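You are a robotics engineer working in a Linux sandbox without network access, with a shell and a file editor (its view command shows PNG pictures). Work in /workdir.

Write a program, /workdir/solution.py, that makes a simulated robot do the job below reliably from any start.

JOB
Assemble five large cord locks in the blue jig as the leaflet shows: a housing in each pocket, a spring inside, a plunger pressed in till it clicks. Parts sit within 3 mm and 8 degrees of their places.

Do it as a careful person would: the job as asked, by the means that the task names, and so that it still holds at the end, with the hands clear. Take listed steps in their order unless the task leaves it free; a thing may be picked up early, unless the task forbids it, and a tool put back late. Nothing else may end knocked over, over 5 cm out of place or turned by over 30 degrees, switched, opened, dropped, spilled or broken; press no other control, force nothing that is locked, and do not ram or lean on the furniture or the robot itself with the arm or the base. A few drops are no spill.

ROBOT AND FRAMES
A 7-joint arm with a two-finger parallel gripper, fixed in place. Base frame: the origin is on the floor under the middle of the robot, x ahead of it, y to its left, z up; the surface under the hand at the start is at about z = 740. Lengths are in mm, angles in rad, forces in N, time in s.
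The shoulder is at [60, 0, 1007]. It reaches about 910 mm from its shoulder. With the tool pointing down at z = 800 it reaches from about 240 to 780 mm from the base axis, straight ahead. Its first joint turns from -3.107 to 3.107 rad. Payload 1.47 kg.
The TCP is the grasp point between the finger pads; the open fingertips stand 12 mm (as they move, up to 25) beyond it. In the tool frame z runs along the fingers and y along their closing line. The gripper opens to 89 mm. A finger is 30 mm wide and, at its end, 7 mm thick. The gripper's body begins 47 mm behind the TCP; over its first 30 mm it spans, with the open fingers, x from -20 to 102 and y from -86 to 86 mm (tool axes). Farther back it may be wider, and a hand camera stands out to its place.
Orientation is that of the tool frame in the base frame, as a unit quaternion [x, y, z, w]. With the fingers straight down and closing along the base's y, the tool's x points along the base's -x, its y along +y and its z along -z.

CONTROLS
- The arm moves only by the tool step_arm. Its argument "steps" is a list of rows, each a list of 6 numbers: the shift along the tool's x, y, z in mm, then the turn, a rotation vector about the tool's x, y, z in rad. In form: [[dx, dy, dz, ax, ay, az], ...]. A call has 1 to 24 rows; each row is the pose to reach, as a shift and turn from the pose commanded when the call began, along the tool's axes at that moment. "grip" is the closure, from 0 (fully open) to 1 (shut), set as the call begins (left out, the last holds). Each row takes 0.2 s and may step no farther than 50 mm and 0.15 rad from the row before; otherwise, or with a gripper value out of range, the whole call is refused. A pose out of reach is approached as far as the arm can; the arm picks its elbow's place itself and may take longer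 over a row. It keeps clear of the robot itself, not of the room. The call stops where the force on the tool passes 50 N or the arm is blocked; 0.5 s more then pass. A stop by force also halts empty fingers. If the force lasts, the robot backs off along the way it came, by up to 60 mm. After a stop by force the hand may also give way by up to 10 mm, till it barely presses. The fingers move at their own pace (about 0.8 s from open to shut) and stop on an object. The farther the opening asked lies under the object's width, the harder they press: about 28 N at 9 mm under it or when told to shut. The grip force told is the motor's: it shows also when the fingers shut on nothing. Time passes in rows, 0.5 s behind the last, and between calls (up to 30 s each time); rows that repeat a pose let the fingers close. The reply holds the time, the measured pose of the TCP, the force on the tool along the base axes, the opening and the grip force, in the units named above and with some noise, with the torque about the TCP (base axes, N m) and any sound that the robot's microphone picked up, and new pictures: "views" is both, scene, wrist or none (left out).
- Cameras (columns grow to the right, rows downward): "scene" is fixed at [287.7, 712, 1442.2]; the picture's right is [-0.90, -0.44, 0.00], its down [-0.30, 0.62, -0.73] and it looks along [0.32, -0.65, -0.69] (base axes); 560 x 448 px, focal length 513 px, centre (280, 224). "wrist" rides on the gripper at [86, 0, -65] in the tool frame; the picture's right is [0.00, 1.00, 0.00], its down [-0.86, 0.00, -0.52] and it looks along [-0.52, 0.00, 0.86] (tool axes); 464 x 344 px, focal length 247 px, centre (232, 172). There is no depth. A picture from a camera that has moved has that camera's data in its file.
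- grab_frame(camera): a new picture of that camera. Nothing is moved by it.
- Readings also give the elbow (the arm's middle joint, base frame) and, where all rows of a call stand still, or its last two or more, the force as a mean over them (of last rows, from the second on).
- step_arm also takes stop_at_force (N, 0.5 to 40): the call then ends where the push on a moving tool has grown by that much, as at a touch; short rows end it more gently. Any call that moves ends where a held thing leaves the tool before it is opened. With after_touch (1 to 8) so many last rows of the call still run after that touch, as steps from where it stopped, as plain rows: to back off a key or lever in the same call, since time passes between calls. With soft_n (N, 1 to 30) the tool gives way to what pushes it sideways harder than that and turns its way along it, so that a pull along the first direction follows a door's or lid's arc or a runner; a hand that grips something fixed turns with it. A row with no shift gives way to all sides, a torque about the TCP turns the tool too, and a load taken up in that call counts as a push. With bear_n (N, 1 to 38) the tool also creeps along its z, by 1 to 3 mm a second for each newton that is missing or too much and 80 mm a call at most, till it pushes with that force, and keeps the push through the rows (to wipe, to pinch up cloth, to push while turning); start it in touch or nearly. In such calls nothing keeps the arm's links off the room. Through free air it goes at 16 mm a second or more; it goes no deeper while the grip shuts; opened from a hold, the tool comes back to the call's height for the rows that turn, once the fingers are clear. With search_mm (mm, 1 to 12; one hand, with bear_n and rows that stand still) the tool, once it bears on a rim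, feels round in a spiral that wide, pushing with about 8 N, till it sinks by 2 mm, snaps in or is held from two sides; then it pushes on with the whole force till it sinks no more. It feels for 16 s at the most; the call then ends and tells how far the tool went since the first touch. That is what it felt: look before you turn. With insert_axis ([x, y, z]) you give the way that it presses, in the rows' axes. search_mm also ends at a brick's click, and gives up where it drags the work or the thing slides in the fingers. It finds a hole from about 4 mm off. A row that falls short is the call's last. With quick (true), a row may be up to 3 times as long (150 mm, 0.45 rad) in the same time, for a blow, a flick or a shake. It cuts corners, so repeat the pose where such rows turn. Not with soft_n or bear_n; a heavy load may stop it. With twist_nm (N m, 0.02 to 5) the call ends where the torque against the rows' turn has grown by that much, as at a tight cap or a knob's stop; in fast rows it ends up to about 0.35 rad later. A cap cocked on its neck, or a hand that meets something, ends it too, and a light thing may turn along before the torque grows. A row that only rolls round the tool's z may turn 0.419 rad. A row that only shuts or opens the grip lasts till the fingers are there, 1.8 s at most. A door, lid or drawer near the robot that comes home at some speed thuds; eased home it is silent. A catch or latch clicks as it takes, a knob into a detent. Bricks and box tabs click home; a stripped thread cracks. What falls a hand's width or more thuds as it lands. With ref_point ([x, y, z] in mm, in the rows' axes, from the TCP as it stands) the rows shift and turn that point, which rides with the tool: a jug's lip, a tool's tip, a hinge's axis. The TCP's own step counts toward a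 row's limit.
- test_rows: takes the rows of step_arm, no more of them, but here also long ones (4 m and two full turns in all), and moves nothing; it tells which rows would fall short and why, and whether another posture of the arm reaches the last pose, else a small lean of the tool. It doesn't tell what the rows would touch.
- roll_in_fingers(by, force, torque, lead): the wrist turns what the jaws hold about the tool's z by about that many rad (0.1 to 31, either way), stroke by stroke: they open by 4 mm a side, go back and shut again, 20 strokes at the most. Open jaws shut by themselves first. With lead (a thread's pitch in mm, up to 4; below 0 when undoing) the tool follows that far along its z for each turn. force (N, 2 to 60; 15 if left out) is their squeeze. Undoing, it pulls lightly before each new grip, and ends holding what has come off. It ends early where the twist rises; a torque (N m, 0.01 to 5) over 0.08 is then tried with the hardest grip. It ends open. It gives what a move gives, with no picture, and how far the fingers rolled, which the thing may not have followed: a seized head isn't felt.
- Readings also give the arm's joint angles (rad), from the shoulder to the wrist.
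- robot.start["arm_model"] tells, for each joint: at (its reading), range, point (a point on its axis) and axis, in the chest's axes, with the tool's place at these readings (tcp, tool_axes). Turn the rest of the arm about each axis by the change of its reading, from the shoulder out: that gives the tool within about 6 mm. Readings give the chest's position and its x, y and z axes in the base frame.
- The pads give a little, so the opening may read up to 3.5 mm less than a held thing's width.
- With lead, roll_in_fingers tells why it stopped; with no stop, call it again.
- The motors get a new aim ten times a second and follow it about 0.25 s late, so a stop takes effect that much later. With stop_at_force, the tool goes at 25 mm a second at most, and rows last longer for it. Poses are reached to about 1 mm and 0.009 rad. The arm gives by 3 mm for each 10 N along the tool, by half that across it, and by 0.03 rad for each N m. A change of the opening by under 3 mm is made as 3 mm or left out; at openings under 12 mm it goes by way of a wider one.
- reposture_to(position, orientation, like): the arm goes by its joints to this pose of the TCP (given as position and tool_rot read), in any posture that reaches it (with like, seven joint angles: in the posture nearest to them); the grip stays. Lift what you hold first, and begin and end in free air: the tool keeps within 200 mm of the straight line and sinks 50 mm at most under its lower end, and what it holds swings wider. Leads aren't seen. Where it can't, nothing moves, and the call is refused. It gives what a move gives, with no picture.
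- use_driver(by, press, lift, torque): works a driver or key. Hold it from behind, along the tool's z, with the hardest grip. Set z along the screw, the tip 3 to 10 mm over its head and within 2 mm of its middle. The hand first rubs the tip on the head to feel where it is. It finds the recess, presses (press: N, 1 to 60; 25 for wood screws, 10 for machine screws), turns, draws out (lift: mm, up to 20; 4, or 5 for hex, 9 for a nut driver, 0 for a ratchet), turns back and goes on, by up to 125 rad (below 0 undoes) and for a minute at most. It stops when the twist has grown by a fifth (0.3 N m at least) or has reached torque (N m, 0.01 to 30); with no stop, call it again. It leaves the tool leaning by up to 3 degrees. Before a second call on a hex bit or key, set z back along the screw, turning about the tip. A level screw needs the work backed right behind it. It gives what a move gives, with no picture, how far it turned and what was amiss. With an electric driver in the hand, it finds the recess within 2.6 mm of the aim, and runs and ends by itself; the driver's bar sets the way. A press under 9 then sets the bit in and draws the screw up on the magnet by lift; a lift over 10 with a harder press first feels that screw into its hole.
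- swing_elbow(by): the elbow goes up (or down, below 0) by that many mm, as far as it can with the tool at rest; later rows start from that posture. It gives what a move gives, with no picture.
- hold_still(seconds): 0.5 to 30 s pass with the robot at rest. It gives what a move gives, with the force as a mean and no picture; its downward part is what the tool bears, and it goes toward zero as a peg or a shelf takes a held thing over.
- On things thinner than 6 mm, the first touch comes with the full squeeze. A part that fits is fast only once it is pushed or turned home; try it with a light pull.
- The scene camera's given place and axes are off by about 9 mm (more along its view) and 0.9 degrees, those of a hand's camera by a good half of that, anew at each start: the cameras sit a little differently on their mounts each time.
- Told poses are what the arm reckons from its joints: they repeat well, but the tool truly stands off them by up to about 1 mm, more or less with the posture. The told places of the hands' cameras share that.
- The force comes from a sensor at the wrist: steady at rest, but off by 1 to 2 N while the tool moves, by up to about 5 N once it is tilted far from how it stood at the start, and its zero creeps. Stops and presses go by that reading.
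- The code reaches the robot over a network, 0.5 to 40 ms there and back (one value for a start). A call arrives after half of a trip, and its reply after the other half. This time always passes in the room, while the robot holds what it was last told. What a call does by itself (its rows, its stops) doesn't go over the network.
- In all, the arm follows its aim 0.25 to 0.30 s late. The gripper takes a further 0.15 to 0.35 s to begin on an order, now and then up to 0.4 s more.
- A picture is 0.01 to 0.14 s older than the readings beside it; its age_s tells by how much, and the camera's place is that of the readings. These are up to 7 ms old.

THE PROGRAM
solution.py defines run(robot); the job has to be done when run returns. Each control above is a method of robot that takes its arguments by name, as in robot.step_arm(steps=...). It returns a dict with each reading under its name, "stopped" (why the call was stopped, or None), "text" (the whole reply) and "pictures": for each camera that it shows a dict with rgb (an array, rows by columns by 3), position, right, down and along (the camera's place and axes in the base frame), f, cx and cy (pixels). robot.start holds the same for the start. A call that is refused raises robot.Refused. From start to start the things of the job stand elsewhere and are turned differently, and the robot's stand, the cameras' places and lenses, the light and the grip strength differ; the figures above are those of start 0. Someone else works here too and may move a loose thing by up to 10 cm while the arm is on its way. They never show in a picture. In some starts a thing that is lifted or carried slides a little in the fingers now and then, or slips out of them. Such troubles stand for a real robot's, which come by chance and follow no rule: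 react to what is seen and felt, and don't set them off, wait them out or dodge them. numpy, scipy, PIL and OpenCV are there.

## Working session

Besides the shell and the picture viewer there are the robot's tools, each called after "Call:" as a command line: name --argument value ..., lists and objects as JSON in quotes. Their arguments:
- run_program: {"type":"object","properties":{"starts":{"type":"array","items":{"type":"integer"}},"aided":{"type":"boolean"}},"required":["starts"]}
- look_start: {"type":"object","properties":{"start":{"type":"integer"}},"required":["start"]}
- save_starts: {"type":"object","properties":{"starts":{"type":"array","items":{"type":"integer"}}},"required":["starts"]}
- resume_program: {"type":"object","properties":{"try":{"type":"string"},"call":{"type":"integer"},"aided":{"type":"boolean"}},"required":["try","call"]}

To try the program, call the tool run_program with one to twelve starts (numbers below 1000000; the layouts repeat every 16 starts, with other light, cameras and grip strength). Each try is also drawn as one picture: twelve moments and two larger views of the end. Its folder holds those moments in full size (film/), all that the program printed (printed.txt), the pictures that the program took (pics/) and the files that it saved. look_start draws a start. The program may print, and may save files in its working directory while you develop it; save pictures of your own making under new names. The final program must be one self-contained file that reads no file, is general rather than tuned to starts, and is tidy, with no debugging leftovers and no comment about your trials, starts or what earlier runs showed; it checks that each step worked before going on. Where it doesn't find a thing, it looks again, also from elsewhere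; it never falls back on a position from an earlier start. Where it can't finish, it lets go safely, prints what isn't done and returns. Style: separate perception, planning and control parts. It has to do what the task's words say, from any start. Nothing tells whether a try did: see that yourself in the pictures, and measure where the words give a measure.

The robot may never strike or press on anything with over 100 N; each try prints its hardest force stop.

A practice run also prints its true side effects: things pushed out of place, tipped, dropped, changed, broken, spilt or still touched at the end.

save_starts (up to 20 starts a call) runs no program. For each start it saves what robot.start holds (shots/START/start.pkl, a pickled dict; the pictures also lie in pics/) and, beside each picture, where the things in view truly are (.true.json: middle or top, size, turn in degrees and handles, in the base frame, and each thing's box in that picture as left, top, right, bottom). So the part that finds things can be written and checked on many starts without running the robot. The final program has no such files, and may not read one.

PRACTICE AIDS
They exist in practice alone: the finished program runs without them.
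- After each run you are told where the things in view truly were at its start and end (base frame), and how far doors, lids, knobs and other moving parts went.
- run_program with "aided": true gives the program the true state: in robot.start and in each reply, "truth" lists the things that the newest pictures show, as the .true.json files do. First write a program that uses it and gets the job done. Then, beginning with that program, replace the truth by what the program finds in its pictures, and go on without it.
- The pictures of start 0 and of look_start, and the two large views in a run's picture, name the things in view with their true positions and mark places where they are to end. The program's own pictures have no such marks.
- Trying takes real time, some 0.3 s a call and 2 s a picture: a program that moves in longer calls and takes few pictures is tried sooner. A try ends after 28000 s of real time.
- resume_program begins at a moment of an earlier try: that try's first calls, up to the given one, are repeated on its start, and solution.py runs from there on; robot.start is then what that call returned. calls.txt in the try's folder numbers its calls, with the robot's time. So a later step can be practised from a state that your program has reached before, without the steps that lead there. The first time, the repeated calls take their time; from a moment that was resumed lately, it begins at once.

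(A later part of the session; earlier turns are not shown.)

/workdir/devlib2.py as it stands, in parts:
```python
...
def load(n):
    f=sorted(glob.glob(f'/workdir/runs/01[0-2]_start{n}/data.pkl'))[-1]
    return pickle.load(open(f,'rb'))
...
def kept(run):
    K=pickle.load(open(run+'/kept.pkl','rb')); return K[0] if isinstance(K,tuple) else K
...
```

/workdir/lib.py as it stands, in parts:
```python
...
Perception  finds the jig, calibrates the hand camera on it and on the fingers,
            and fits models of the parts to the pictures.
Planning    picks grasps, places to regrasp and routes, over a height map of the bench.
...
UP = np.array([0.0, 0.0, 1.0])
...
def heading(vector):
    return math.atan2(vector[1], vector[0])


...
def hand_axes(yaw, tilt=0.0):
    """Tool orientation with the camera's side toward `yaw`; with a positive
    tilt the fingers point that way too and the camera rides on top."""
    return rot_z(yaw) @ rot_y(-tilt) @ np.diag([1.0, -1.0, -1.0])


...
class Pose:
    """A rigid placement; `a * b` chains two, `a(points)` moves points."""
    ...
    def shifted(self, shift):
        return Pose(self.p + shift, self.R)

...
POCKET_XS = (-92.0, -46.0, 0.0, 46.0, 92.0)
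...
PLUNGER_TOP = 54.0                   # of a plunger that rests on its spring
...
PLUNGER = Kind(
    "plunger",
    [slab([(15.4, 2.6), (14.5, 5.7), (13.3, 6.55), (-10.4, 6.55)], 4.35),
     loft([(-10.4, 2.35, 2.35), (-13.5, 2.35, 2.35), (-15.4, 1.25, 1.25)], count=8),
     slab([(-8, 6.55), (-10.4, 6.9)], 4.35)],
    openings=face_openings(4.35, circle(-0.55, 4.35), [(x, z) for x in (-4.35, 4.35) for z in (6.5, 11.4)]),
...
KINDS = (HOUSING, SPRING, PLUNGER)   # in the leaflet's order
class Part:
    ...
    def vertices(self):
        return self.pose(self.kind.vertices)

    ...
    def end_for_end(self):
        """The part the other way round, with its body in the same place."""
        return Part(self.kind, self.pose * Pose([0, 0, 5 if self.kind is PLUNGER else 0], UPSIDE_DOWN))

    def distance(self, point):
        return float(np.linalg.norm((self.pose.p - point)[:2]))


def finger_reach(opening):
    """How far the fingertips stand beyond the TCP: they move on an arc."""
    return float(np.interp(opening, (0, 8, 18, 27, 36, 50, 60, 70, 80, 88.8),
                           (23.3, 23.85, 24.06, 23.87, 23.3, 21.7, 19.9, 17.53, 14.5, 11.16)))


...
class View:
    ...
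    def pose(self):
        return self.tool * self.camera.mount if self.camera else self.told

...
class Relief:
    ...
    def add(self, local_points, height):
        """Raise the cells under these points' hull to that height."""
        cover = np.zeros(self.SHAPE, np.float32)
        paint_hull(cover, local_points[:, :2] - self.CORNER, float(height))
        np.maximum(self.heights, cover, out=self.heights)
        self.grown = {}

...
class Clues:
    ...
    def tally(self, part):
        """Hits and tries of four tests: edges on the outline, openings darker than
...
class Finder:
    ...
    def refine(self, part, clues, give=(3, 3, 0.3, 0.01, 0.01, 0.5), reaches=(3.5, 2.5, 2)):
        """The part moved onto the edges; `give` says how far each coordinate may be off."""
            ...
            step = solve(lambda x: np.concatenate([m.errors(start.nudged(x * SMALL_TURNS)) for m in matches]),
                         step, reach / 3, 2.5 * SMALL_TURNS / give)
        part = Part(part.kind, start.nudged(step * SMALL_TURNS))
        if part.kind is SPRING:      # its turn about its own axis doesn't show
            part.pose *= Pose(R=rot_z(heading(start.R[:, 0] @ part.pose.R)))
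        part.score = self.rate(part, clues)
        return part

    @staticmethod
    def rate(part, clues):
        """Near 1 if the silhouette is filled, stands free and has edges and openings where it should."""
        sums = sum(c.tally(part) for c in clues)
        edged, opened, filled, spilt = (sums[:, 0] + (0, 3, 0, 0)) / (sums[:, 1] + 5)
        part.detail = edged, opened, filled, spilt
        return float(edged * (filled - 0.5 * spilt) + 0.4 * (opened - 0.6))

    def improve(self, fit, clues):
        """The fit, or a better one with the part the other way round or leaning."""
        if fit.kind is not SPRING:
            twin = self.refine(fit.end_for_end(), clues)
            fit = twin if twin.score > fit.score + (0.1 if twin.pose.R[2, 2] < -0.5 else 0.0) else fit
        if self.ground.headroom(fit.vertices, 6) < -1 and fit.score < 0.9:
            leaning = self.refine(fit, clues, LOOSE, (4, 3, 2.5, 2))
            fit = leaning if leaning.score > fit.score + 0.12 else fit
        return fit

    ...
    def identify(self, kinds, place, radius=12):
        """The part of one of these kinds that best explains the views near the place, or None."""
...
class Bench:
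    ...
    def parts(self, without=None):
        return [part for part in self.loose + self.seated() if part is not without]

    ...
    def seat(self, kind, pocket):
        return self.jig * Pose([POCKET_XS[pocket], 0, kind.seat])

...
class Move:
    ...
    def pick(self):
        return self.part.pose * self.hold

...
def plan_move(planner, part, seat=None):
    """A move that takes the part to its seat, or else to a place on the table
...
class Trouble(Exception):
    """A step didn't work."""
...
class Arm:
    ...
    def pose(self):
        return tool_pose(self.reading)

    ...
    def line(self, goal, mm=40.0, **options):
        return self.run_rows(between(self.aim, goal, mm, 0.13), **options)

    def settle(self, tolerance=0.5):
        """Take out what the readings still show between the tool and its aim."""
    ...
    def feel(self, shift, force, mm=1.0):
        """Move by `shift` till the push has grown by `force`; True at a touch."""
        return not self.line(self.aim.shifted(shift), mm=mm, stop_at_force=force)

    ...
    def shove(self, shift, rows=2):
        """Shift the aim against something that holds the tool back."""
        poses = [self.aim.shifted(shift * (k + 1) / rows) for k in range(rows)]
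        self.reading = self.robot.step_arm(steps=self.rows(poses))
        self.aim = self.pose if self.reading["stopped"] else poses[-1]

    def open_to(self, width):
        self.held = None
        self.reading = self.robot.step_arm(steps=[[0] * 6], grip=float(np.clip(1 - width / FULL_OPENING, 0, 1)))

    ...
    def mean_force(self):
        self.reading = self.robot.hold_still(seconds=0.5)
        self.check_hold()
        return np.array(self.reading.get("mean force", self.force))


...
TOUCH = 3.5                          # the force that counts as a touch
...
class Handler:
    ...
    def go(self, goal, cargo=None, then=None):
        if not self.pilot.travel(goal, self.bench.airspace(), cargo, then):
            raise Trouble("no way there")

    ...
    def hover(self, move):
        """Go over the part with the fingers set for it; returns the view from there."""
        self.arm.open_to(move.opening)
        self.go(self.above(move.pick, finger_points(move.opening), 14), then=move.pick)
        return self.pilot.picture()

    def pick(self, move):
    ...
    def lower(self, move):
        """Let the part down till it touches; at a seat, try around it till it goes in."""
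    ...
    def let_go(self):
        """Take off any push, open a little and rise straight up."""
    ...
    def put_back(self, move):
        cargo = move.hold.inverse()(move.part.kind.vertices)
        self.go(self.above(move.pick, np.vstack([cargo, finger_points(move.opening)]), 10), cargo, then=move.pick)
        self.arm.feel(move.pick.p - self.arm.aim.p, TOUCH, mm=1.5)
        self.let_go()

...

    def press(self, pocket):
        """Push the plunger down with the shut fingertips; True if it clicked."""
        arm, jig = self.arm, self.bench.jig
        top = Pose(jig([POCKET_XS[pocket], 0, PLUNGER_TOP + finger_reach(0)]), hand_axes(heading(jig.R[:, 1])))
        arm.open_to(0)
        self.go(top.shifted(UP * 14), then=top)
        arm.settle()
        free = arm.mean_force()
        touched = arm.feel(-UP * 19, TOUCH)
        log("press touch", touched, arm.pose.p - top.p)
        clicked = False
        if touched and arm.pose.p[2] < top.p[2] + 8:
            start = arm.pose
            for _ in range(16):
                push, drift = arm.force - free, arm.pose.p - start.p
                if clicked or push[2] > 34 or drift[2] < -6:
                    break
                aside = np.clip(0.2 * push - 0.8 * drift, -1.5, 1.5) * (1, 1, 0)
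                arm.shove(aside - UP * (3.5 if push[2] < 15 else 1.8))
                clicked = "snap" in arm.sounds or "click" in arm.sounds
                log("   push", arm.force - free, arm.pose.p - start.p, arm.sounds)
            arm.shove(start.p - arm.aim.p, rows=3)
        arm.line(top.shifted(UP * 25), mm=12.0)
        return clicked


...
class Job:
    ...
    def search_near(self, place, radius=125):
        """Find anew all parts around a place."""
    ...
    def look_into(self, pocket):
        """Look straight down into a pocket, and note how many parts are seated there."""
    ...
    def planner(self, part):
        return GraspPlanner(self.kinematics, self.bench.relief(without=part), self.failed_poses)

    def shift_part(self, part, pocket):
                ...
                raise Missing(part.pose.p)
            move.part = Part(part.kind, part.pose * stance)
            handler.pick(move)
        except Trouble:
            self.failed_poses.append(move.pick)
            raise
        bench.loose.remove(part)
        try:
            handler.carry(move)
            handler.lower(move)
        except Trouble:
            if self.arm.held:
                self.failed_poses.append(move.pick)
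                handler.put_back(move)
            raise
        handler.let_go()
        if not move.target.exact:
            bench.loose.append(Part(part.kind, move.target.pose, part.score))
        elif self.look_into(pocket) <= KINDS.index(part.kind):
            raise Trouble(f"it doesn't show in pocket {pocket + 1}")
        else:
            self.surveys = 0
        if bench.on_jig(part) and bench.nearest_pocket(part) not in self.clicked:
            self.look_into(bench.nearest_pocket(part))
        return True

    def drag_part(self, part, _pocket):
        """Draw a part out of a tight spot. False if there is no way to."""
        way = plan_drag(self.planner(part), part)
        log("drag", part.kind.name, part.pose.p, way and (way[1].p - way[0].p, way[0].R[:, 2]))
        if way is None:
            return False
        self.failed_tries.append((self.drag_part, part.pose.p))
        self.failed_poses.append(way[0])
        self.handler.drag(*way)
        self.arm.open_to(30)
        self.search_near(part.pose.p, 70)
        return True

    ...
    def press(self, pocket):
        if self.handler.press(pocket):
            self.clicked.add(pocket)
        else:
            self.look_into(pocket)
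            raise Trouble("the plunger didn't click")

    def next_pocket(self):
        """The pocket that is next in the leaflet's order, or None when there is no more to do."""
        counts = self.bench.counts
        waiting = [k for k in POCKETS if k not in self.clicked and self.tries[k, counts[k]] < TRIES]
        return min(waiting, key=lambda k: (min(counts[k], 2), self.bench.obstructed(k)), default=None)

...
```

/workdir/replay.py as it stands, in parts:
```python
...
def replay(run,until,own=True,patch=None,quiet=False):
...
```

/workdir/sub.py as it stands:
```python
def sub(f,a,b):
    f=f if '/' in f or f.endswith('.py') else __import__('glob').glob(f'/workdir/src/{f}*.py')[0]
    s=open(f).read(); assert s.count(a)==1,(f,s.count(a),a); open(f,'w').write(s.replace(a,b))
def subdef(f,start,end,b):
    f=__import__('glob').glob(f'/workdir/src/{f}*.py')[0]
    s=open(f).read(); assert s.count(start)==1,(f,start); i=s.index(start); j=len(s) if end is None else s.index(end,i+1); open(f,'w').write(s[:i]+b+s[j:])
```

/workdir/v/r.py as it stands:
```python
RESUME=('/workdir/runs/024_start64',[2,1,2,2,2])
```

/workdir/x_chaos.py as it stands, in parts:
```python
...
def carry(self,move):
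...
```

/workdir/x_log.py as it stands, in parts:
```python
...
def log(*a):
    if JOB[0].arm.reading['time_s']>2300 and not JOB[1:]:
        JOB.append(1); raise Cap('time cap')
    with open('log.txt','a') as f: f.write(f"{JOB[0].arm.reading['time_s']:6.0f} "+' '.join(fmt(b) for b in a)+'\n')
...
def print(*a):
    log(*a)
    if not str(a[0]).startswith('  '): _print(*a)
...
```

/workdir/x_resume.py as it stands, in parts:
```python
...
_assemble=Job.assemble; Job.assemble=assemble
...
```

```bash
cd /workdir && cat build.sh sub.py && cat > t_95.py <<'E'
from replay import *
import time
J,G=replay('/workdir/runs/026_start95',1176,quiet=True)
pickle.dump(None,open('/dev/null','wb'))
b=J.bench
part=[p for p in b.loose if p.distance(np.array([720,90,0]))<8][0]
print(part.pose.p,part.pose.R[2,2],part.score)
T=J.robot._r.tape if hasattr(J.robot,'_r') else pickle.load(open('/workdir/runs/026_start95/kept.pkl','rb'))[1]
V=[G['View'](a,J.pilot.camera) for m,k,a in T[1:] if not isinstance(a,str) and 'wrist' in (a.get('pictures') or {}) and 1178<=a['time_s']<=1189]
print(len(V))
for n in (1,2,3):
    F=G['Finder'](V[:n],b.ground,b.parts(part))
    f=F.refine(part,F.clues,reaches=(5,3,2)); print(n,'fit',f.pose.p.round(1),f.pose.R[2,2].round(1),round(f.score,2),np.round(f.detail,2))
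    t=F.refine(f.end_for_end(),F.clues); print(n,'twin',t.pose.p.round(1),t.pose.R[2,2].round(1),round(t.score,2),np.round(t.detail,2))
    t=F.identify([G['PLUNGER']],part.pose.p); print(n,'fresh',t.pose.p.round(1),t.pose.R[2,2].round(1),round(t.score,2),np.round(t.detail,2))
E
timeout 550 python3 t_95.py
```

```text
#!/bin/bash
# build.sh [extra.py] : concatenates src/*.py (+ extra) into solution.py ; lib.py is the same without extra
cd /workdir
python3 - "$@" <<'P'
import glob,sys
parts=[open(f).read().strip('\n') for f in sorted(glob.glob('src/*.py'))]
lib='\n\n\n'.join(parts)+'\n'
open('lib.py','w').write(lib)
open('solution.py','w').write(lib+''.join('\n\n'+open(f).read() for f in sys.argv[1:]))
P
def sub(f,a,b):
    f=f if '/' in f or f.endswith('.py') else __import__('glob').glob(f'/workdir/src/{f}*.py')[0]
    s=open(f).read(); assert s.count(a)==1,(f,s.count(a),a); open(f,'w').write(s.replace(a,b))
def subdef(f,start,end,b):
    f=__import__('glob').glob(f'/workdir/src/{f}*.py')[0]
    s=open(f).read(); assert s.count(start)==1,(f,start); i=s.index(start); j=len(s) if end is None else s.index(end,i+1); open(f,'w').write(s[:i]+b+s[j:])
Pocket 2, housing: it doesn't go in; looking again.
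Pocket 2, housing: test drop; looking again.
Pocket 2, spring: test drop; looking again.
Pocket 4, spring: test drop; looking again.
Pocket 2, plunger: test drop; looking again.
Pocket 4, plunger: it slipped out of the fingers; looking again.
Pocket 4, plunger: test drop; looking again.
[720.31  90.45 756.22] -0.9999997860506482 0.765765506395115Traceback (most recent call last):
  File "/workdir/t_95.py", line 8, in <module>
    T=J.robot._r.tape if hasattr(J.robot,'_r') else pickle.load(open('/workdir/runs/026_start95/kept.pkl','rb'))[1]
      ^^^^^^^^^^^^^^^
AttributeError: 'function' object has no attribute 'tape'
```

```bash
cd /workdir && sed -i "s/^T=J.robot._r.tape.*/T=pickle.load(open('\/workdir\/runs\/026_start95\/kept.pkl','rb'))[1]/" t_95.py && timeout 550 python3 t_95.py | tail -11
```

```text
[720.31  90.45 756.22] -0.9999997860506482 0.765765506395115
3
1 fit [720.9  90.7 756.2] -1.0 0.41 [0.61 0.6  0.93 0.51]
1 twin [720.5  90.7 751.2] 1.0 0.46 [0.7  0.6  0.93 0.53]
1 fresh [720.8  91.7 756.3] 1.0 0.5 [0.74 0.6  0.93 0.5 ]
2 fit [720.6  90.5 756.2] -1.0 0.39 [0.57 0.6  0.95 0.53]
2 twin [720.5  90.6 751.2] 1.0 0.48 [0.73 0.6  0.96 0.59]
2 fresh [716.9  87.2 747.7] -0.0 0.15 [0.23 0.6  0.95 0.58]
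3 fit [720.6  90.5 756.2] -1.0 0.43 [0.61 0.6  0.97 0.52]
3 twin [720.5  90.7 751.3] 1.0 0.47 [0.69 0.6  0.97 0.58]
3 fresh [717.7  92.5 756.3] -1.0 0.23 [0.33 0.6  0.96 0.52]
```

```bash
cd /workdir && python3 - <<'E'
from sub import *
subdef('26','    @staticmethod\n    def rate','    def improve','''    def rate(self, part, clues):
        """Near 1 if the silhouette is filled, stands free and has edges and openings where it should.
        A part that reaches into the table, or a plunger that stands there on its stem, is doubted."""
        sums = sum(c.tally(part) for c in clues)
        edged, opened, filled, spilt = (sums[:, 0] + (0, 3, 0, 0)) / (sums[:, 1] + 5)
        part.detail = edged, opened, filled, spilt
        foot = part.vertices[:, 2].min() - self.ground.frame.p[2]
        doubt = 0.1 * max(0.0, -foot - 1.5) + 0.2 * (part.kind is PLUNGER and part.pose.R[2, 2] > 0.9 and foot < 3)
        return float(edged * (filled - 0.5 * spilt) + 0.4 * (opened - 0.6) - doubt)

''')
subdef('50','    def press(self, pocket):',None,'''    def press(self, pocket):
        """Push the plunger down with the shut fingertips: whether it clicked, and how much too high it stood."""
        arm, jig = self.arm, self.bench.jig
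        top = Pose(jig([POCKET_XS[pocket], 0, PLUNGER_TOP + finger_reach(0)]), hand_axes(heading(jig.R[:, 1])))
        arm.open_to(0)
        self.go(top.shifted(UP * 14), then=top)
        arm.settle()
        free = arm.mean_force()
        touched = arm.feel(-UP * 19, TOUCH)
        log("press touch", touched, arm.pose.p - top.p)
        start, clicked = arm.pose, False
        proud = start.p[2] - top.p[2]
        if touched and proud < 8:
            for _ in range(16):
                push, drift = arm.force - free, arm.pose.p - start.p
                if clicked or push[2] > 34 or drift[2] < -6:
                    break
                aside = np.clip(0.2 * push - 0.8 * drift, -1.5, 1.5) * (1, 1, 0)
                arm.shove(aside - UP * (3.5 if push[2] < 15 else 1.8))
                clicked = "snap" in arm.sounds or "click" in arm.sounds
                log("   push", arm.force - free, arm.pose.p - start.p, arm.sounds)
            arm.shove(start.p - arm.aim.p, rows=3)
        arm.line(top.shifted(UP * 25), mm=12.0)
        return clicked, proud
''')
subdef('60','    def press(self, pocket):','    def next_pocket','''    def press(self, pocket):
        clicked, proud = self.handler.press(pocket)
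        if clicked:
            self.clicked.add(pocket)
        elif 3 < proud < 8 and self.tries[pocket, len(KINDS)] > 1:
            self.take_out(pocket)
        else:
            raise Trouble("the plunger didn't click")

    def take_out(self, pocket):
        """Put a plunger that went in stem up back on the table."""
        self.bench.counts[pocket] = KINDS.index(PLUNGER)
        part = Part(PLUNGER, self.bench.seat(PLUNGER, pocket)).end_for_end()
        move = plan_move(self.planner(part), part)
        if move is None:
            raise Trouble("the plunger stands too high and can't be taken out")
        self.handler.hover(move)
        self.handler.pick(move)
        self.handler.deliver(move)
        self.search_near(move.target.pose.p)
        self.look_into(pocket)

''')
sub('60','''        try:
            handler.carry(move)
            handler.lower(move)
        except Trouble:
            if self.arm.held:
                self.failed_poses.append(move.pick)
                handler.put_back(move)
            raise
        handler.let_go()
''','''        self.deliver(move)
''')
sub('60','self.handler.deliver(move)','self.deliver(move)')
sub('60','''    def drag_part(self''','''    def deliver(self, move):
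        """Take the held part to its target, or else back to where it was."""
        try:
            self.handler.carry(move)
            self.handler.lower(move)
        except Trouble:
            if self.arm.held:
                self.failed_poses.append(move.pick)
                self.handler.put_back(move)
            raise
        self.handler.let_go()

    def drag_part(self''')
E
cat x_resume.py x_chaos.py; grep -n "1229\.\|123[0-9]\." runs/026_start95/calls.txt | head; sed -n 1,5p runs/026_start95/calls.txt
```

```text
# resumes with the knowledge of a replayed run: RESUME=(run, time)
import sys; sys.path.insert(0,'/workdir')
def assemble(self):
    K=pickle.load(open(RESUME[0]+'/kept.pkl','rb'))[0]; r=K[-1]
    self.pilot.camera.mount=Pose(*r['mount']); jig=Pose(*r['jig'])
    self.measure_jig=lambda j:(jig,[]); self.find_jig=lambda:jig
    _B=Bench.__init__
    def B(b,j,v):
        _tk=b.take_stock
        def tk(views,h): b.counts=list(RESUME[1]); _tk(views,h)
        b.take_stock=tk; _B(b,j,v); b.take_stock=_tk
    Bench.__init__=B
    _assemble(self)
_assemble=Job.assemble; Job.assemble=assemble
_run2=run
def run(robot):
    T=pickle.load(open(RESUME[0]+'/kept.pkl','rb'))[1]
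    for k in ('arm_model','pictures'):
        if k=='arm_model' and k not in robot.start or k=='pictures' and not robot.start.get(k): robot.start[k]=T[0][k]
    del T
    _run2(robot)
import random
_carry=Handler.carry; SEEN=collections.Counter()
def carry(self,move):
    n=int(os.getcwd().split('start')[-1]); k=move.part.kind.name
    if n in CHAOS and move.target.exact:
        SEEN[k]+=1; rnd=random.Random(f'{n}{k}{SEEN[k]}{SALT}')
        if SEEN[k] in ((3,) if k=='housing' else (2,5)):
            cargo=move.hold.inverse()(move.part.kind.vertices); load=np.vstack([cargo,finger_points(move.opening)])
            over=self.above(move.place,load,10).shifted(self.bench.jig.R@(rnd.uniform(-35,35),rnd.uniform(-30,35),rnd.uniform(5,25)))
            if self.pilot.travel(over,self.bench.airspace(),cargo):
                self.arm.open_to(self.arm.held+8); self.pilot.picture(); P=(over*move.hold.inverse()).p
                T=[t for t in self.arm.reading.get('truth') or [] if t['name']=='large '+k]
                log('CHAOS from',self.bench.ground.into(P).round(),[(self.bench.ground.into(t['centre']).round(),t['tilt']) for t in T if np.linalg.norm((t['centre']-P)[:2])<90])
                raise Trouble('test drop')
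    _carry(self,move)
Handler.carry=carry
CHAOS=(80,91,93,95); SALT=4
813:813 1229.0 s step_arm
814:814 1230.2 s step_arm
815:815 1231.1 s step_arm
816:816 1232.1 s step_arm
817:817 1235.2 s step_arm
818:818 1236.0 s step_arm
819:819 1237.2 s step_arm
820:820 1238.6 s step_arm
821:821 1239.7 s hold_still
1 4.4 s reposture_to
2 5.2 s step_arm
3 6.4 s step_arm
4 7.2 s step_arm
5 9.7 s step_arm
```

```bash
cd /workdir && python3 - <<'E'
from sub import *
sub('x_resume.py',"    _assemble(self)\n","    self.clicked=set(RESUME[2]) if len(RESUME)>2 else set()\n    _assemble(self)\n")
E
echo "RESUME=('/workdir/runs/026_start95',[3,3,3,3,2],[0,1,2])" > v/r.py; ./build.sh x_log.py x_resume.py v/r.py
```

```text
(no output)
```

Call:
resume_program --try "026_start95" --call 818 --aided true

```text
start 95: the program ran to its end; ended at 1561 s after 221 calls; force stops 0; side effects: none; picture: runs/027_start95/film.png
truly, at the start (base frame, mm): large housing middle [589.0, 112.0, 758.0], turned 173.0 degrees; large spring middle [519.0, 80.0, 749.0], turned -61.0 degrees; large housing middle [597.0, 197.0, 758.0], turned -13.0 degrees; large spring middle [570.0, 77.0, 749.0], turned 49.0 degrees; large housing middle [532.0, -107.0, 758.0], turned -153.0 degrees; large spring middle [873.0, 63.0, 749.0], turned 23.0 degrees; large housing middle [704.0, -91.0, 758.0], turned 90.0 degrees; large spring middle [534.0, 196.0, 749.0], turned -157.0 degrees; large housing middle [648.0, -72.0, 758.0], turned -38.0 degrees; large spring middle [787.0, -61.0, 749.0], turned -149.0 degrees; large plunger middle [646.0, 130.0, 745.0], turned -34.0 degrees; large plunger middle [793.0, -24.0, 745.0], turned 178.0 degrees; large plunger middle [559.0, -36.0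, 745.0], turned -84.0 degrees; large plunger middle [525.0, 7.0, 745.0], turned 162.0 degrees; large plunger middle [764.0, -118.0, 745.0], turned -14.0 degrees
truly, at the end (base frame, mm): large housing middle [690.0, -12.0, 764.0], turned 90.0 degrees; large housing middle [690.0, 172.0, 764.0], turned 90.0 degrees; large housing middle [690.0, 126.0, 764.0], turned -90.0 degrees; large housing middle [690.0, 80.0, 764.0], turned -90.0 degrees; large housing middle [690.0, 34.0, 764.0], turned 90.0 degrees; large plunger middle [690.0, 34.0, 778.0], turned -90.0 degrees; large plunger middle [690.0, 80.0, 778.0], turned 90.0 degrees; large plunger middle [690.0, 172.0, 778.0], turned 89.0 degrees; large plunger middle [690.0, 126.0, 778.0], turned 91.0 degrees; large plunger middle [690.0, -12.0, 778.0], turned -91.0 degrees; plunger holder middle [840.0, 35.0, 746.0], turned -90.0 degrees; spring peg bar middle [780.0, 125.0, 749.0], turned -90.0 degrees; stop collar middle [740.0, -220.0, 750.0], turned -90.0 degrees; press nest middle [600.0, -220.0, 753.0], turned -90.0 degrees; press nest middle [670.0, -245.0, 753.0], turned -90.0 degrees; return spring middle [810.0, -225.0, 762.0], turned -90.0 degrees
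Pocket 4, plunger: the plunger didn't click; looking again.
5 of 5 cord locks are assembled.
sim 1561s real 291s cpu 43s
```

```bash
cd /workdir && sed -i 's/^CHAOS=.*/CHAOS=(208,210,213,216); SALT=5/' x_chaos.py && ./build.sh x_log.py x_chaos.py && cp -r src v/src_028
```

```text
(no output)
```

Call:
run_program --starts '[217,222,212,219,221,223,209,208,210,213,216]' --aided true

```text
start 217: the program ran to its end; ended at 955 s after 635 calls; force stops 0; side effects: none; picture: runs/028_start217/film.png
truly, at the start (base frame, mm): large housing middle [507.0, -393.0, 758.0], turned 59.0 degrees; large spring middle [796.0, -434.0, 749.0], turned 17.0 degrees; large housing middle [575.0, -301.0, 758.0], turned 135.0 degrees; large spring middle [611.0, -431.0, 749.0], turned 136.0 degrees; large housing middle [502.0, -319.0, 758.0], turned 43.0 degrees; large spring middle [433.0, -533.0, 749.0], turned 50.0 degrees; large housing middle [503.0, -543.0, 758.0], turned -107.0 degrees; large spring middle [544.0, -574.0, 761.0], turned -6.0 degrees; large housing middle [524.0, -673.0, 758.0], turned -17.0 degrees; large spring middle [583.0, -440.0, 749.0], turned 87.0 degrees; large plunger middle [546.0, -218.0, 745.0], turned 171.0 degrees; large plunger middle [563.0, -647.0, 745.0], turned 22.0 degrees; large plunger middle [643.0, -330.0, 762.0], turned -96.0 degrees; large plunger middle [505.0, -248.0, 745.0], turned -10.0 degrees; large plunger middle [440.0, -612.0, 745.0], turned -58.0 degrees; spring peg bar middle [616.0, -497.0, 749.0], turned -137.0 degrees
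truly, at the end (base frame, mm): large housing middle [613.0, -364.0, 764.0], turned -135.0 degrees; large housing middle [515.0, -461.0, 764.0], turned 45.0 degrees; large housing middle [645.0, -331.0, 764.0], turned 45.0 degrees; large housing middle [580.0, -396.0, 764.0], turned 45.0 degrees; large housing middle [548.0, -429.0, 764.0], turned 45.0 degrees; large plunger middle [613.0, -364.0, 778.0], turned 45.0 degrees; large plunger middle [548.0, -429.0, 778.0], turned 46.0 degrees; large plunger middle [645.0, -331.0, 778.0], turned -135.0 degrees; large plunger middle [580.0, -396.0, 778.0], turned 44.0 degrees; large plunger middle [515.0, -461.0, 778.0], turned 46.0 degrees; spring peg bar middle [616.0, -497.0, 749.0], turned -137.0 degrees; plunger holder middle [654.0, -534.0, 746.0], turned -135.0 degrees; stop collar middle [403.0, -643.0, 750.0], turned -135.0 degrees; press nest middle [304.0, -544.0, 753.0], turned -135.0 degrees; press nest middle [336.0, -612.0, 753.0], turned -135.0 degrees; return spring middle [449.0, -696.0, 762.0], turned -135.0 degrees
Pocket 2, housing: it is gone from its place; looking again.
Pocket 1, housing: it doesn't go in; looking again.
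5 of 5 cord locks are assembled.
sim 955s real 1362s cpu 162s

start 222: the program ran to its end; ended at 1011 s after 666 calls; force stops 0; side effects: none; picture: runs/028_start222/film.png
truly, at the start (base frame, mm): large housing middle [771.0, 26.0, 758.0], turned 178.0 degrees; large spring middle [414.0, -190.0, 749.0], turned -93.0 degrees; large housing middle [482.0, -69.0, 758.0], turned 139.0 degrees; large spring middle [639.0, -382.0, 749.0], turned 40.0 degrees; large housing middle [668.0, -324.0, 758.0], turned -145.0 degrees; large spring middle [485.0, -303.0, 749.0], turned 38.0 degrees; large housing middle [518.0, 29.0, 758.0], turned 51.0 degrees; large spring middle [730.0, -57.0, 749.0], turned -115.0 degrees; large housing middle [598.0, -18.0, 758.0], turned 31.0 degrees; large spring middle [660.0, -23.0, 761.0], turned 106.0 degrees; large plunger middle [480.0, -414.0, 745.0], turned -91.0 degrees; large plunger middle [436.0, -249.0, 745.0], turned -31.0 degrees; large plunger middle [766.0, -152.0, 745.0], turned 150.0 degrees; large plunger middle [590.0, -169.0, 761.0], turned 113.0 degrees; large plunger middle [695.0, -395.0, 745.0], turned 104.0 degrees; press nest middle [500.0, -470.0, 753.0], turned -90.0 degrees
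truly, at the end (base frame, mm): large housing middle [590.0, -170.0, 764.0], turned 90.0 degrees; large housing middle [590.0, -78.0, 764.0], turned 90.0 degrees; large housing middle [590.0, -262.0, 764.0], turned 90.0 degrees; large housing middle [590.0, -216.0, 764.0], turned -90.0 degrees; large housing middle [590.0, -124.0, 764.0], turned -90.0 degrees; large plunger middle [590.0, -170.0, 778.0], turned 90.0 degrees; large plunger middle [590.0, -78.0, 778.0], turned 91.0 degrees; large plunger middle [590.0, -216.0, 778.0], turned 91.0 degrees; large plunger middle [590.0, -262.0, 778.0], turned -91.0 degrees; large plunger middle [590.0, -124.0, 778.0], turned 90.0 degrees; plunger holder middle [740.0, -215.0, 746.0], turned -90.0 degrees; spring peg bar middle [653.0, -61.0, 749.0], turned -93.0 degrees; stop collar middle [640.0, -470.0, 750.0], turned -90.0 degrees; press nest middle [500.0, -470.0, 753.0], turned -90.0 degrees; press nest middle [570.0, -495.0, 753.0], turned -90.0 degrees; lock leaflet middle [899.0, -183.0, 873.0], turned -90.0 degrees
Pocket 1, housing: it is gone from its place; looking again.
Pocket 2, plunger: it is gone from its place; looking again.
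Pocket 2, plunger: it is gone from its place; looking again.
5 of 5 cord locks are assembled.
sim 1011s real 1387s cpu 163s

start 212: the program ran to its end; ended at 1012 s after 638 calls; force stops 0; side effects: none; picture: runs/028_start212/film.png
truly, at the start (base frame, mm): large housing middle [575.0, 372.0, 758.0], turned -19.0 degrees; large spring middle [540.0, 243.0, 749.0], turned -91.0 degrees; large housing middle [457.0, 230.0, 758.0], turned -34.0 degrees; large spring middle [757.0, 295.0, 749.0], turned 50.0 degrees; large housing middle [501.0, 138.0, 758.0], turned -114.0 degrees; large spring middle [775.0, 279.0, 744.0], turned 105.0 degrees; large housing middle [732.0, 127.0, 758.0], turned 0.0 degrees; large spring middle [538.0, 273.0, 749.0], turned -85.0 degrees; large housing middle [676.0, 142.0, 758.0], turned -38.0 degrees; large spring middle [593.0, 200.0, 749.0], turned 124.0 degrees; large plunger middle [505.0, 359.0, 745.0], turned 77.0 degrees; large plunger middle [504.0, 26.0, 745.0], turned 39.0 degrees; large plunger middle [588.0, 164.0, 745.0], turned -92.0 degrees; large plunger middle [826.0, 46.0, 745.0], turned 0.0 degrees; large plunger middle [803.0, 380.0, 745.0], turned -35.0 degrees; press nest middle [550.0, -70.0, 753.0], turned -90.0 degrees
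truly, at the end (base frame, mm): large housing middle [640.0, 322.0, 764.0], turned 90.0 degrees; large housing middle [640.0, 276.0, 764.0], turned 90.0 degrees; large housing middle [640.0, 184.0, 764.0], turned -90.0 degrees; large housing middle [640.0, 138.0, 764.0], turned 90.0 degrees; large housing middle [640.0, 230.0, 764.0], turned 90.0 degrees; large plunger middle [640.0, 276.0, 778.0], turned 91.0 degrees; large plunger middle [640.0, 184.0, 778.0], turned 90.0 degrees; large plunger middle [640.0, 322.0, 778.0], turned 91.0 degrees; large plunger middle [640.0, 138.0, 778.0], turned 90.0 degrees; large plunger middle [640.0, 230.0, 778.0], turned 90.0 degrees; spring peg bar middle [730.0, 275.0, 749.0], turned -90.0 degrees; plunger holder middle [802.0, 216.0, 746.0], turned -88.0 degrees; stop collar middle [690.0, -70.0, 750.0], turned -90.0 degrees; press nest middle [550.0, -70.0, 753.0], turned -90.0 degrees; press nest middle [620.0, -95.0, 753.0], turned -90.0 degrees; return spring middle [760.0, -75.0, 762.0], turned -90.0 degrees
5 of 5 cord locks are assembled.
sim 1012s real 1415s cpu 192s

start 219: the program ran to its end; ended at 1002 s after 689 calls; force stops 0; side effects: none; picture: runs/028_start219/film.png
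truly, at the start (base frame, mm): large housing middle [729.0, -17.0, 758.0], turned 64.0 degrees; large spring middle [543.0, 92.0, 749.0], turned 106.0 degrees; large housing middle [593.0, -97.0, 758.0], turned 64.0 degrees; large spring middle [694.0, 172.0, 755.0], turned 115.0 degrees; large housing middle [498.0, 221.0, 758.0], turned -100.0 degrees; large spring middle [500.0, 41.0, 749.0], turned 40.0 degrees; large housing middle [622.0, 223.0, 758.0], turned 105.0 degrees; large spring middle [576.0, 131.0, 749.0], turned 128.0 degrees; large housing middle [691.0, -107.0, 758.0], turned -82.0 degrees; large spring middle [738.0, 68.0, 749.0], turned 100.0 degrees; large plunger middle [484.0, 73.0, 745.0], turned -92.0 degrees; large plunger middle [609.0, 168.0, 745.0], turned -30.0 degrees; large plunger middle [712.0, 258.0, 745.0], turned -161.0 degrees; large plunger middle [781.0, -113.0, 745.0], turned -96.0 degrees; large plunger middle [821.0, 237.0, 745.0], turned 179.0 degrees; sample case middle [650.0, 455.0, 759.0], turned -90.0 degrees
truly, at the end (base frame, mm): large housing middle [690.0, 34.0, 764.0], turned 90.0 degrees; large housing middle [690.0, -13.0, 764.0], turned -90.0 degrees; large housing middle [690.0, 80.0, 764.0], turned -90.0 degrees; large housing middle [690.0, 126.0, 764.0], turned 90.0 degrees; large housing middle [690.0, 172.0, 764.0], turned 90.0 degrees; large plunger middle [690.0, 172.0, 778.0], turned 90.0 degrees; large plunger middle [690.0, 126.0, 778.0], turned 90.0 degrees; large plunger middle [690.0, 80.0, 778.0], turned 91.0 degrees; large plunger middle [690.0, -13.0, 778.0], turned 89.0 degrees; large plunger middle [690.0, 34.0, 778.0], turned 90.0 degrees; plunger holder middle [840.0, 35.0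, 746.0], turned -90.0 degrees; spring peg bar middle [780.0, 125.0, 749.0], turned -90.0 degrees; stop collar middle [740.0, -220.0, 750.0], turned -90.0 degrees; press nest middle [600.0, -220.0, 753.0], turned -90.0 degrees; press nest middle [670.0, -245.0, 753.0], turned -90.0 degrees; return spring middle [810.0, -225.0, 762.0], turned -90.0 degrees
Pocket 2, housing: it is gone from its place; looking again.
Pocket 5, housing: it slipped out of the fingers; looking again.
5 of 5 cord locks are assembled.
sim 1002s real 1353s cpu 116s

start 221: the program ran to its end; ended at 907 s after 614 calls; force stops 0; side effects: none; picture: runs/028_start221/film.png
truly, at the start (base frame, mm): large housing middle [529.0, -28.0, 758.0], turned 149.0 degrees; large spring middle [769.0, -66.0, 749.0], turned 10.0 degrees; large housing middle [464.0, -155.0, 758.0], turned -85.0 degrees; large spring middle [650.0, 260.0, 749.0], turned -159.0 degrees; large housing middle [758.0, -135.0, 758.0], turned 2.0 degrees; large spring middle [447.0, 248.0, 749.0], turned -54.0 degrees; large housing middle [390.0, 83.0, 758.0], turned 49.0 degrees; large spring middle [453.0, -14.0, 749.0], turned 131.0 degrees; large housing middle [603.0, 232.0, 758.0], turned -55.0 degrees; large spring middle [716.0, -89.0, 749.0], turned -90.0 degrees; large plunger middle [644.0, 167.0, 745.0], turned -152.0 degrees; large plunger middle [493.0, -105.0, 745.0], turned 60.0 degrees; large plunger middle [605.0, -166.0, 745.0], turned -92.0 degrees; large plunger middle [629.0, -103.0, 745.0], turned -12.0 degrees; large plunger middle [663.0, -44.0, 745.0], turned -80.0 degrees; press nest middle [500.0, -220.0, 753.0], turned -90.0 degrees
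truly, at the end (base frame, mm): large housing middle [590.0, 79.0, 764.0], turned -90.0 degrees; large housing middle [590.0, 33.0, 764.0], turned 90.0 degrees; large housing middle [590.0, -12.0, 764.0], turned -90.0 degrees; large housing middle [590.0, 172.0, 764.0], turned 90.0 degrees; large housing middle [590.0, 126.0, 764.0], turned 90.0 degrees; large plunger middle [590.0, 126.0, 778.0], turned 90.0 degrees; large plunger middle [590.0, 172.0, 778.0], turned 91.0 degrees; large plunger middle [590.0, -12.0, 778.0], turned 90.0 degrees; large plunger middle [590.0, 33.0, 778.0], turned 89.0 degrees; large plunger middle [590.0, 79.0, 778.0], turned 90.0 degrees; plunger holder middle [740.0, 35.0, 746.0], turned -90.0 degrees; spring peg bar middle [680.0, 125.0, 749.0], turned -90.0 degrees; stop collar middle [640.0, -220.0, 750.0], turned -90.0 degrees; press nest middle [500.0, -220.0, 753.0], turned -90.0 degrees; press nest middle [570.0, -245.0, 753.0], turned -90.0 degrees; return spring middle [710.0, -225.0, 762.0], turned -90.0 degrees
5 of 5 cord locks are assembled.
sim 907s real 1173s cpu 93s

start 223: the program ran to its end; ended at 861 s after 585 calls; force stops 0; side effects: none; picture: runs/028_start223/film.png
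truly, at the start (base frame, mm): large housing middle [589.0, 112.0, 758.0], turned 173.0 degrees; large spring middle [519.0, 80.0, 749.0], turned -61.0 degrees; large housing middle [597.0, 197.0, 758.0], turned -13.0 degrees; large spring middle [570.0, 77.0, 749.0], turned 49.0 degrees; large housing middle [532.0, -107.0, 758.0], turned -153.0 degrees; large spring middle [873.0, 63.0, 749.0], turned 23.0 degrees; large housing middle [704.0, -91.0, 758.0], turned 90.0 degrees; large spring middle [534.0, 196.0, 749.0], turned -157.0 degrees; large housing middle [648.0, -72.0, 758.0], turned -38.0 degrees; large spring middle [787.0, -61.0, 749.0], turned -149.0 degrees; large plunger middle [646.0, 130.0, 745.0], turned -34.0 degrees; large plunger middle [793.0, -24.0, 745.0], turned 178.0 degrees; large plunger middle [559.0, -36.0, 745.0], turned -84.0 degrees; large plunger middle [525.0, 6.0, 745.0], turned 162.0 degrees; large plunger middle [764.0, -118.0, 745.0], turned -14.0 degrees; press nest middle [600.0, -220.0, 753.0], turned -90.0 degrees
truly, at the end (base frame, mm): large housing middle [691.0, 126.0, 764.0], turned -90.0 degrees; large housing middle [690.0, 172.0, 764.0], turned 90.0 degrees; large housing middle [690.0, -12.0, 764.0], turned 90.0 degrees; large housing middle [690.0, 34.0, 764.0], turned -90.0 degrees; large housing middle [690.0, 80.0, 764.0], turned 90.0 degrees; large plunger middle [691.0, 126.0, 778.0], turned 90.0 degrees; large plunger middle [690.0, 80.0, 778.0], turned 90.0 degrees; large plunger middle [690.0, 172.0, 778.0], turned 90.0 degrees; large plunger middle [690.0, 34.0, 778.0], turned 91.0 degrees; large plunger middle [690.0, -12.0, 778.0], turned 89.0 degrees; plunger holder middle [840.0, 35.0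, 746.0], turned -90.0 degrees; spring peg bar middle [780.0, 125.0, 749.0], turned -90.0 degrees; stop collar middle [740.0, -220.0, 750.0], turned -90.0 degrees; press nest middle [600.0, -220.0, 753.0], turned -90.0 degrees; press nest middle [670.0, -245.0, 753.0], turned -90.0 degrees; return spring middle [810.0, -225.0, 762.0], turned -90.0 degrees
5 of 5 cord locks are assembled.
sim 861s real 1133s cpu 83s

start 209: the program ran to its end; ended at 927 s after 599 calls; force stops 0; side effects: none; picture: runs/028_start209/film.png
truly, at the start (base frame, mm): large housing middle [692.0, 400.0, 758.0], turned 21.0 degrees; large spring middle [784.0, 318.0, 749.0], turned 121.0 degrees; large housing middle [709.0, 101.0, 758.0], turned -69.0 degrees; large spring middle [500.0, 319.0, 749.0], turned -18.0 degrees; large housing middle [589.0, 35.0, 758.0], turned 156.0 degrees; large spring middle [722.0, 365.0, 749.0], turned -135.0 degrees; large housing middle [593.0, 153.0, 758.0], turned -81.0 degrees; large housing middle [452.0, 76.0, 758.0], turned 3.0 degrees; large spring middle [706.0, 309.0, 749.0], turned -11.0 degrees; large plunger middle [695.0, 184.0, 745.0], turned -21.0 degrees; large plunger middle [589.0, 313.0, 745.0], turned 57.0 degrees; large plunger middle [756.0, 82.0, 745.0], turned 146.0 degrees; large plunger middle [546.0, 199.0, 745.0], turned 39.0 degrees; large plunger middle [682.0, 337.0, 745.0], turned -155.0 degrees; spring peg bar middle [744.0, 285.0, 749.0], turned -90.0 degrees; press nest middle [550.0, -70.0, 753.0], turned -90.0 degrees
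truly, at the end (base frame, mm): large housing middle [640.0, 322.0, 764.0], turned 90.0 degrees; large housing middle [640.0, 230.0, 764.0], turned 90.0 degrees; large housing middle [641.0, 184.0, 764.0], turned -90.0 degrees; large housing middle [640.0, 276.0, 764.0], turned -90.0 degrees; large housing middle [640.0, 138.0, 764.0], turned 90.0 degrees; large plunger middle [640.0, 230.0, 778.0], turned 89.0 degrees; large plunger middle [640.0, 276.0, 778.0], turned 90.0 degrees; large plunger middle [640.0, 138.0, 778.0], turned 90.0 degrees; large plunger middle [640.0, 322.0, 778.0], turned 90.0 degrees; large plunger middle [641.0, 184.0, 778.0], turned 90.0 degrees; plunger holder middle [790.0, 185.0, 746.0], turned -90.0 degrees; spring peg bar middle [744.0, 285.0, 749.0], turned -90.0 degrees; stop collar middle [690.0, -70.0, 750.0], turned -90.0 degrees; press nest middle [550.0, -70.0, 753.0], turned -90.0 degrees; press nest middle [620.0, -95.0, 753.0], turned -90.0 degrees; return spring middle [760.0, -75.0, 762.0], turned -90.0 degrees
Pocket 2, plunger: it slipped out of the fingers; looking again.
5 of 5 cord locks are assembled.
sim 927s real 1242s cpu 125s

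start 208: the program ran to its end; ended at 1181 s after 787 calls; force stops 0; side effects: none; picture: runs/028_start208/film.png
truly, at the start (base frame, mm): large housing middle [492.0, 71.0, 758.0], turned 52.0 degrees; large spring middle [754.0, 102.0, 749.0], turned 151.0 degrees; large housing middle [484.0, 295.0, 758.0], turned 137.0 degrees; large spring middle [638.0, 375.0, 749.0], turned 58.0 degrees; large housing middle [588.0, 309.0, 758.0], turned 100.0 degrees; large spring middle [712.0, -19.0, 749.0], turned 68.0 degrees; large housing middle [703.0, 27.0, 758.0], turned -2.0 degrees; large spring middle [764.0, 246.0, 749.0], turned 167.0 degrees; large housing middle [470.0, -10.0, 758.0], turned 133.0 degrees; large spring middle [551.0, 52.0, 749.0], turned -86.0 degrees; large plunger middle [575.0, 383.0, 745.0], turned -145.0 degrees; large plunger middle [544.0, -53.0, 745.0], turned -98.0 degrees; large plunger middle [690.0, 128.0, 745.0], turned 165.0 degrees; large plunger middle [553.0, 212.0, 745.0], turned -154.0 degrees; large plunger middle [530.0, 148.0, 745.0], turned -91.0 degrees; spring peg bar middle [730.0, 225.0, 749.0], turned -90.0 degrees
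truly, at the end (base frame, mm): large housing middle [640.0, 180.0, 764.0], turned 90.0 degrees; large housing middle [641.0, 272.0, 764.0], turned -90.0 degrees; large housing middle [640.0, 226.0, 764.0], turned 90.0 degrees; large housing middle [640.0, 134.0, 764.0], turned 90.0 degrees; large housing middle [640.0, 88.0, 764.0], turned -90.0 degrees; large plunger middle [640.0, 134.0, 778.0], turned 90.0 degrees; large plunger middle [640.0, 88.0, 778.0], turned 89.0 degrees; large plunger middle [640.0, 226.0, 778.0], turned 90.0 degrees; large plunger middle [640.0, 180.0, 778.0], turned 90.0 degrees; large plunger middle [641.0, 272.0, 778.0], turned 91.0 degrees; plunger holder middle [790.0, 135.0, 746.0], turned -90.0 degrees; spring peg bar middle [730.0, 225.0, 749.0], turned -90.0 degrees; stop collar middle [690.0, -120.0, 750.0], turned -90.0 degrees; press nest middle [550.0, -120.0, 753.0], turned -90.0 degrees; press nest middle [620.0, -145.0, 753.0], turned -90.0 degrees; return spring middle [760.0, -125.0, 762.0], turned -90.0 degrees
Pocket 3, housing: test drop; looking again.
Pocket 2, spring: test drop; looking again.
Pocket 4, spring: test drop; looking again.
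Pocket 2, plunger: test drop; looking again.
Pocket 4, plunger: test drop; looking again.
5 of 5 cord locks are assembled.
sim 1181s real 1549s cpu 168s

start 210: the program ran to its end; ended at 1277 s after 813 calls; force stops 0; side effects: none; picture: runs/028_start210/film.png
truly, at the start (base frame, mm): large housing middle [702.0, 372.0, 758.0], turned 96.0 degrees; large spring middle [481.0, 366.0, 749.0], turned 88.0 degrees; large housing middle [637.0, 3.0, 758.0], turned 73.0 degrees; large spring middle [709.0, -4.0, 749.0], turned 28.0 degrees; large housing middle [552.0, 180.0, 758.0], turned -32.0 degrees; large spring middle [638.0, -42.0, 749.0], turned 141.0 degrees; large housing middle [626.0, 143.0, 758.0], turned 165.0 degrees; large spring middle [758.0, 9.0, 749.0], turned 109.0 degrees; large housing middle [446.0, 143.0, 758.0], turned -75.0 degrees; large spring middle [569.0, 323.0, 749.0], turned -56.0 degrees; large plunger middle [488.0, 287.0, 745.0], turned 89.0 degrees; large plunger middle [532.0, 131.0, 745.0], turned 174.0 degrees; large plunger middle [689.0, 73.0, 745.0], turned 82.0 degrees; large plunger middle [751.0, 373.0, 745.0], turned 164.0 degrees; large plunger middle [633.0, 227.0, 745.0], turned -114.0 degrees; press nest middle [500.0, -120.0, 753.0], turned -90.0 degrees
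truly, at the end (base frame, mm): large housing middle [590.0, 88.0, 764.0], turned 90.0 degrees; large housing middle [590.0, 180.0, 764.0], turned 90.0 degrees; large housing middle [590.0, 226.0, 764.0], turned 90.0 degrees; large housing middle [590.0, 134.0, 764.0], turned -90.0 degrees; large housing middle [591.0, 272.0, 764.0], turned -90.0 degrees; large plunger middle [590.0, 180.0, 778.0], turned 90.0 degrees; large plunger middle [591.0, 272.0, 778.0], turned 90.0 degrees; large plunger middle [590.0, 226.0, 778.0], turned 91.0 degrees; large plunger middle [590.0, 88.0, 778.0], turned 89.0 degrees; large plunger middle [590.0, 134.0, 778.0], turned 91.0 degrees; plunger holder middle [740.0, 135.0, 746.0], turned -90.0 degrees; spring peg bar middle [680.0, 225.0, 749.0], turned -90.0 degrees; stop collar middle [640.0, -120.0, 750.0], turned -90.0 degrees; press nest middle [500.0, -120.0, 753.0], turned -90.0 degrees; press nest middle [570.0, -145.0, 753.0], turned -90.0 degrees; return spring middle [710.0, -125.0, 762.0], turned -90.0 degrees
Pocket 3, housing: test drop; looking again.
Pocket 2, spring: test drop; looking again.
Pocket 4, spring: test drop; looking again.
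Pocket 2, plunger: test drop; looking again.
Pocket 4, plunger: it slipped out of the fingers; looking again.
Pocket 4, plunger: test drop; looking again.
Pocket 4, plunger: it slipped out of the fingers; looking again.
5 of 5 cord locks are assembled.
sim 1277s real 1723s cpu 246s

start 213: the program ran to its end; ended at 1263 s after 848 calls; force stops 0; side effects: none; picture: runs/028_start213/film.png
truly, at the start (base frame, mm): large housing middle [459.0, 38.0, 758.0], turned 52.0 degrees; large spring middle [583.0, 100.0, 749.0], turned -28.0 degrees; large housing middle [535.0, 95.0, 758.0], turned 28.0 degrees; large spring middle [475.0, 210.0, 749.0], turned 68.0 degrees; large housing middle [552.0, 170.0, 758.0], turned -87.0 degrees; large spring middle [452.0, 142.0, 749.0], turned 55.0 degrees; large housing middle [638.0, 333.0, 758.0], turned 105.0 degrees; large spring middle [511.0, 214.0, 749.0], turned 40.0 degrees; large housing middle [718.0, 25.0, 758.0], turned 26.0 degrees; large spring middle [472.0, 101.0, 749.0], turned -101.0 degrees; large plunger middle [596.0, -32.0, 745.0], turned 97.0 degrees; large plunger middle [680.0, 107.0, 745.0], turned 158.0 degrees; large plunger middle [574.0, 288.0, 745.0], turned 161.0 degrees; large plunger middle [611.0, -124.0, 745.0], turned -21.0 degrees; large plunger middle [675.0, 286.0, 745.0], turned -126.0 degrees
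truly, at the end (base frame, mm): large housing middle [640.0, 130.0, 764.0], turned 90.0 degrees; large housing middle [640.0, 176.0, 764.0], turned 90.0 degrees; large housing middle [641.0, 222.0, 764.0], turned -90.0 degrees; large housing middle [640.0, 84.0, 764.0], turned 90.0 degrees; large housing middle [640.0, 38.0, 764.0], turned 90.0 degrees; large plunger middle [641.0, 222.0, 778.0], turned 91.0 degrees; large plunger middle [640.0, 130.0, 778.0], turned 92.0 degrees; large plunger middle [640.0, 38.0, 778.0], turned -90.0 degrees; large plunger middle [640.0, 84.0, 778.0], turned 90.0 degrees; large plunger middle [640.0, 176.0, 778.0], turned 90.0 degrees; plunger holder middle [790.0, 85.0, 746.0], turned -90.0 degrees; spring peg bar middle [730.0, 175.0, 749.0], turned -90.0 degrees; stop collar middle [690.0, -170.0, 750.0], turned -90.0 degrees; press nest middle [550.0, -170.0, 753.0], turned -90.0 degrees; press nest middle [620.0, -195.0, 753.0], turned -90.0 degrees; return spring middle [760.0, -175.0, 762.0], turned -90.0 degrees
Pocket 3, housing: test drop; looking again.
Pocket 2, spring: test drop; looking again.
Pocket 4, spring: test drop; looking again.
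Pocket 4, spring: it is gone from its place; looking again.
Pocket 2, plunger: test drop; looking again.
Pocket 4, plunger: test drop; looking again.
5 of 5 cord locks are assembled.
sim 1263s real 1619s cpu 213s

start 216: the program ran to its end; ended at 1210 s after 787 calls; force stops 0; side effects: none; picture: runs/028_start216/film.png
truly, at the start (base frame, mm): large housing middle [475.0, 271.0, 758.0], turned 19.0 degrees; large housing middle [679.0, 186.0, 758.0], turned -129.0 degrees; large spring middle [800.0, 380.0, 749.0], turned 94.0 degrees; large housing middle [618.0, 360.0, 758.0], turned -172.0 degrees; large spring middle [701.0, 115.0, 749.0], turned -140.0 degrees; large housing middle [577.0, 189.0, 758.0], turned -176.0 degrees; large spring middle [760.0, 236.0, 749.0], turned -8.0 degrees; large housing middle [623.0, -93.0, 758.0], turned -67.0 degrees; large spring middle [516.0, 40.0, 749.0], turned -119.0 degrees; large plunger middle [538.0, 293.0, 745.0], turned -156.0 degrees; large plunger middle [693.0, 60.0, 745.0], turned -47.0 degrees; large plunger middle [742.0, -18.0, 745.0], turned -179.0 degrees; large plunger middle [428.0, -20.0, 745.0], turned -78.0 degrees; large plunger middle [795.0, -44.0, 745.0], turned -69.0 degrees; sample case middle [600.0, 555.0, 759.0], turned -90.0 degrees
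truly, at the end (base frame, mm): large housing middle [640.0, 272.0, 764.0], turned 90.0 degrees; large housing middle [640.0, 180.0, 764.0], turned -90.0 degrees; large housing middle [641.0, 134.0, 764.0], turned -90.0 degrees; large housing middle [641.0, 226.0, 764.0], turned -90.0 degrees; large housing middle [640.0, 88.0, 764.0], turned 90.0 degrees; large plunger middle [640.0, 88.0, 778.0], turned -90.0 degrees; large plunger middle [640.0, 272.0, 778.0], turned 90.0 degrees; large plunger middle [640.0, 180.0, 778.0], turned 89.0 degrees; large plunger middle [641.0, 226.0, 778.0], turned 90.0 degrees; large plunger middle [641.0, 134.0, 778.0], turned 90.0 degrees; plunger holder middle [790.0, 135.0, 746.0], turned -90.0 degrees; spring peg bar middle [730.0, 225.0, 749.0], turned -90.0 degrees; stop collar middle [690.0, -120.0, 750.0], turned -90.0 degrees; press nest middle [550.0, -120.0, 753.0], turned -90.0 degrees; press nest middle [620.0, -145.0, 753.0], turned -90.0 degrees; stop collar middle [690.0, -180.0, 750.0], turned -90.0 degrees
Pocket 3, housing: test drop; looking again.
Pocket 2, spring: test drop; looking again.
Pocket 4, spring: test drop; looking again.
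Pocket 2, plunger: test drop; looking again.
Pocket 4, plunger: test drop; looking again.
5 of 5 cord locks are assembled.
sim 1210s real 1640s cpu 232s
```

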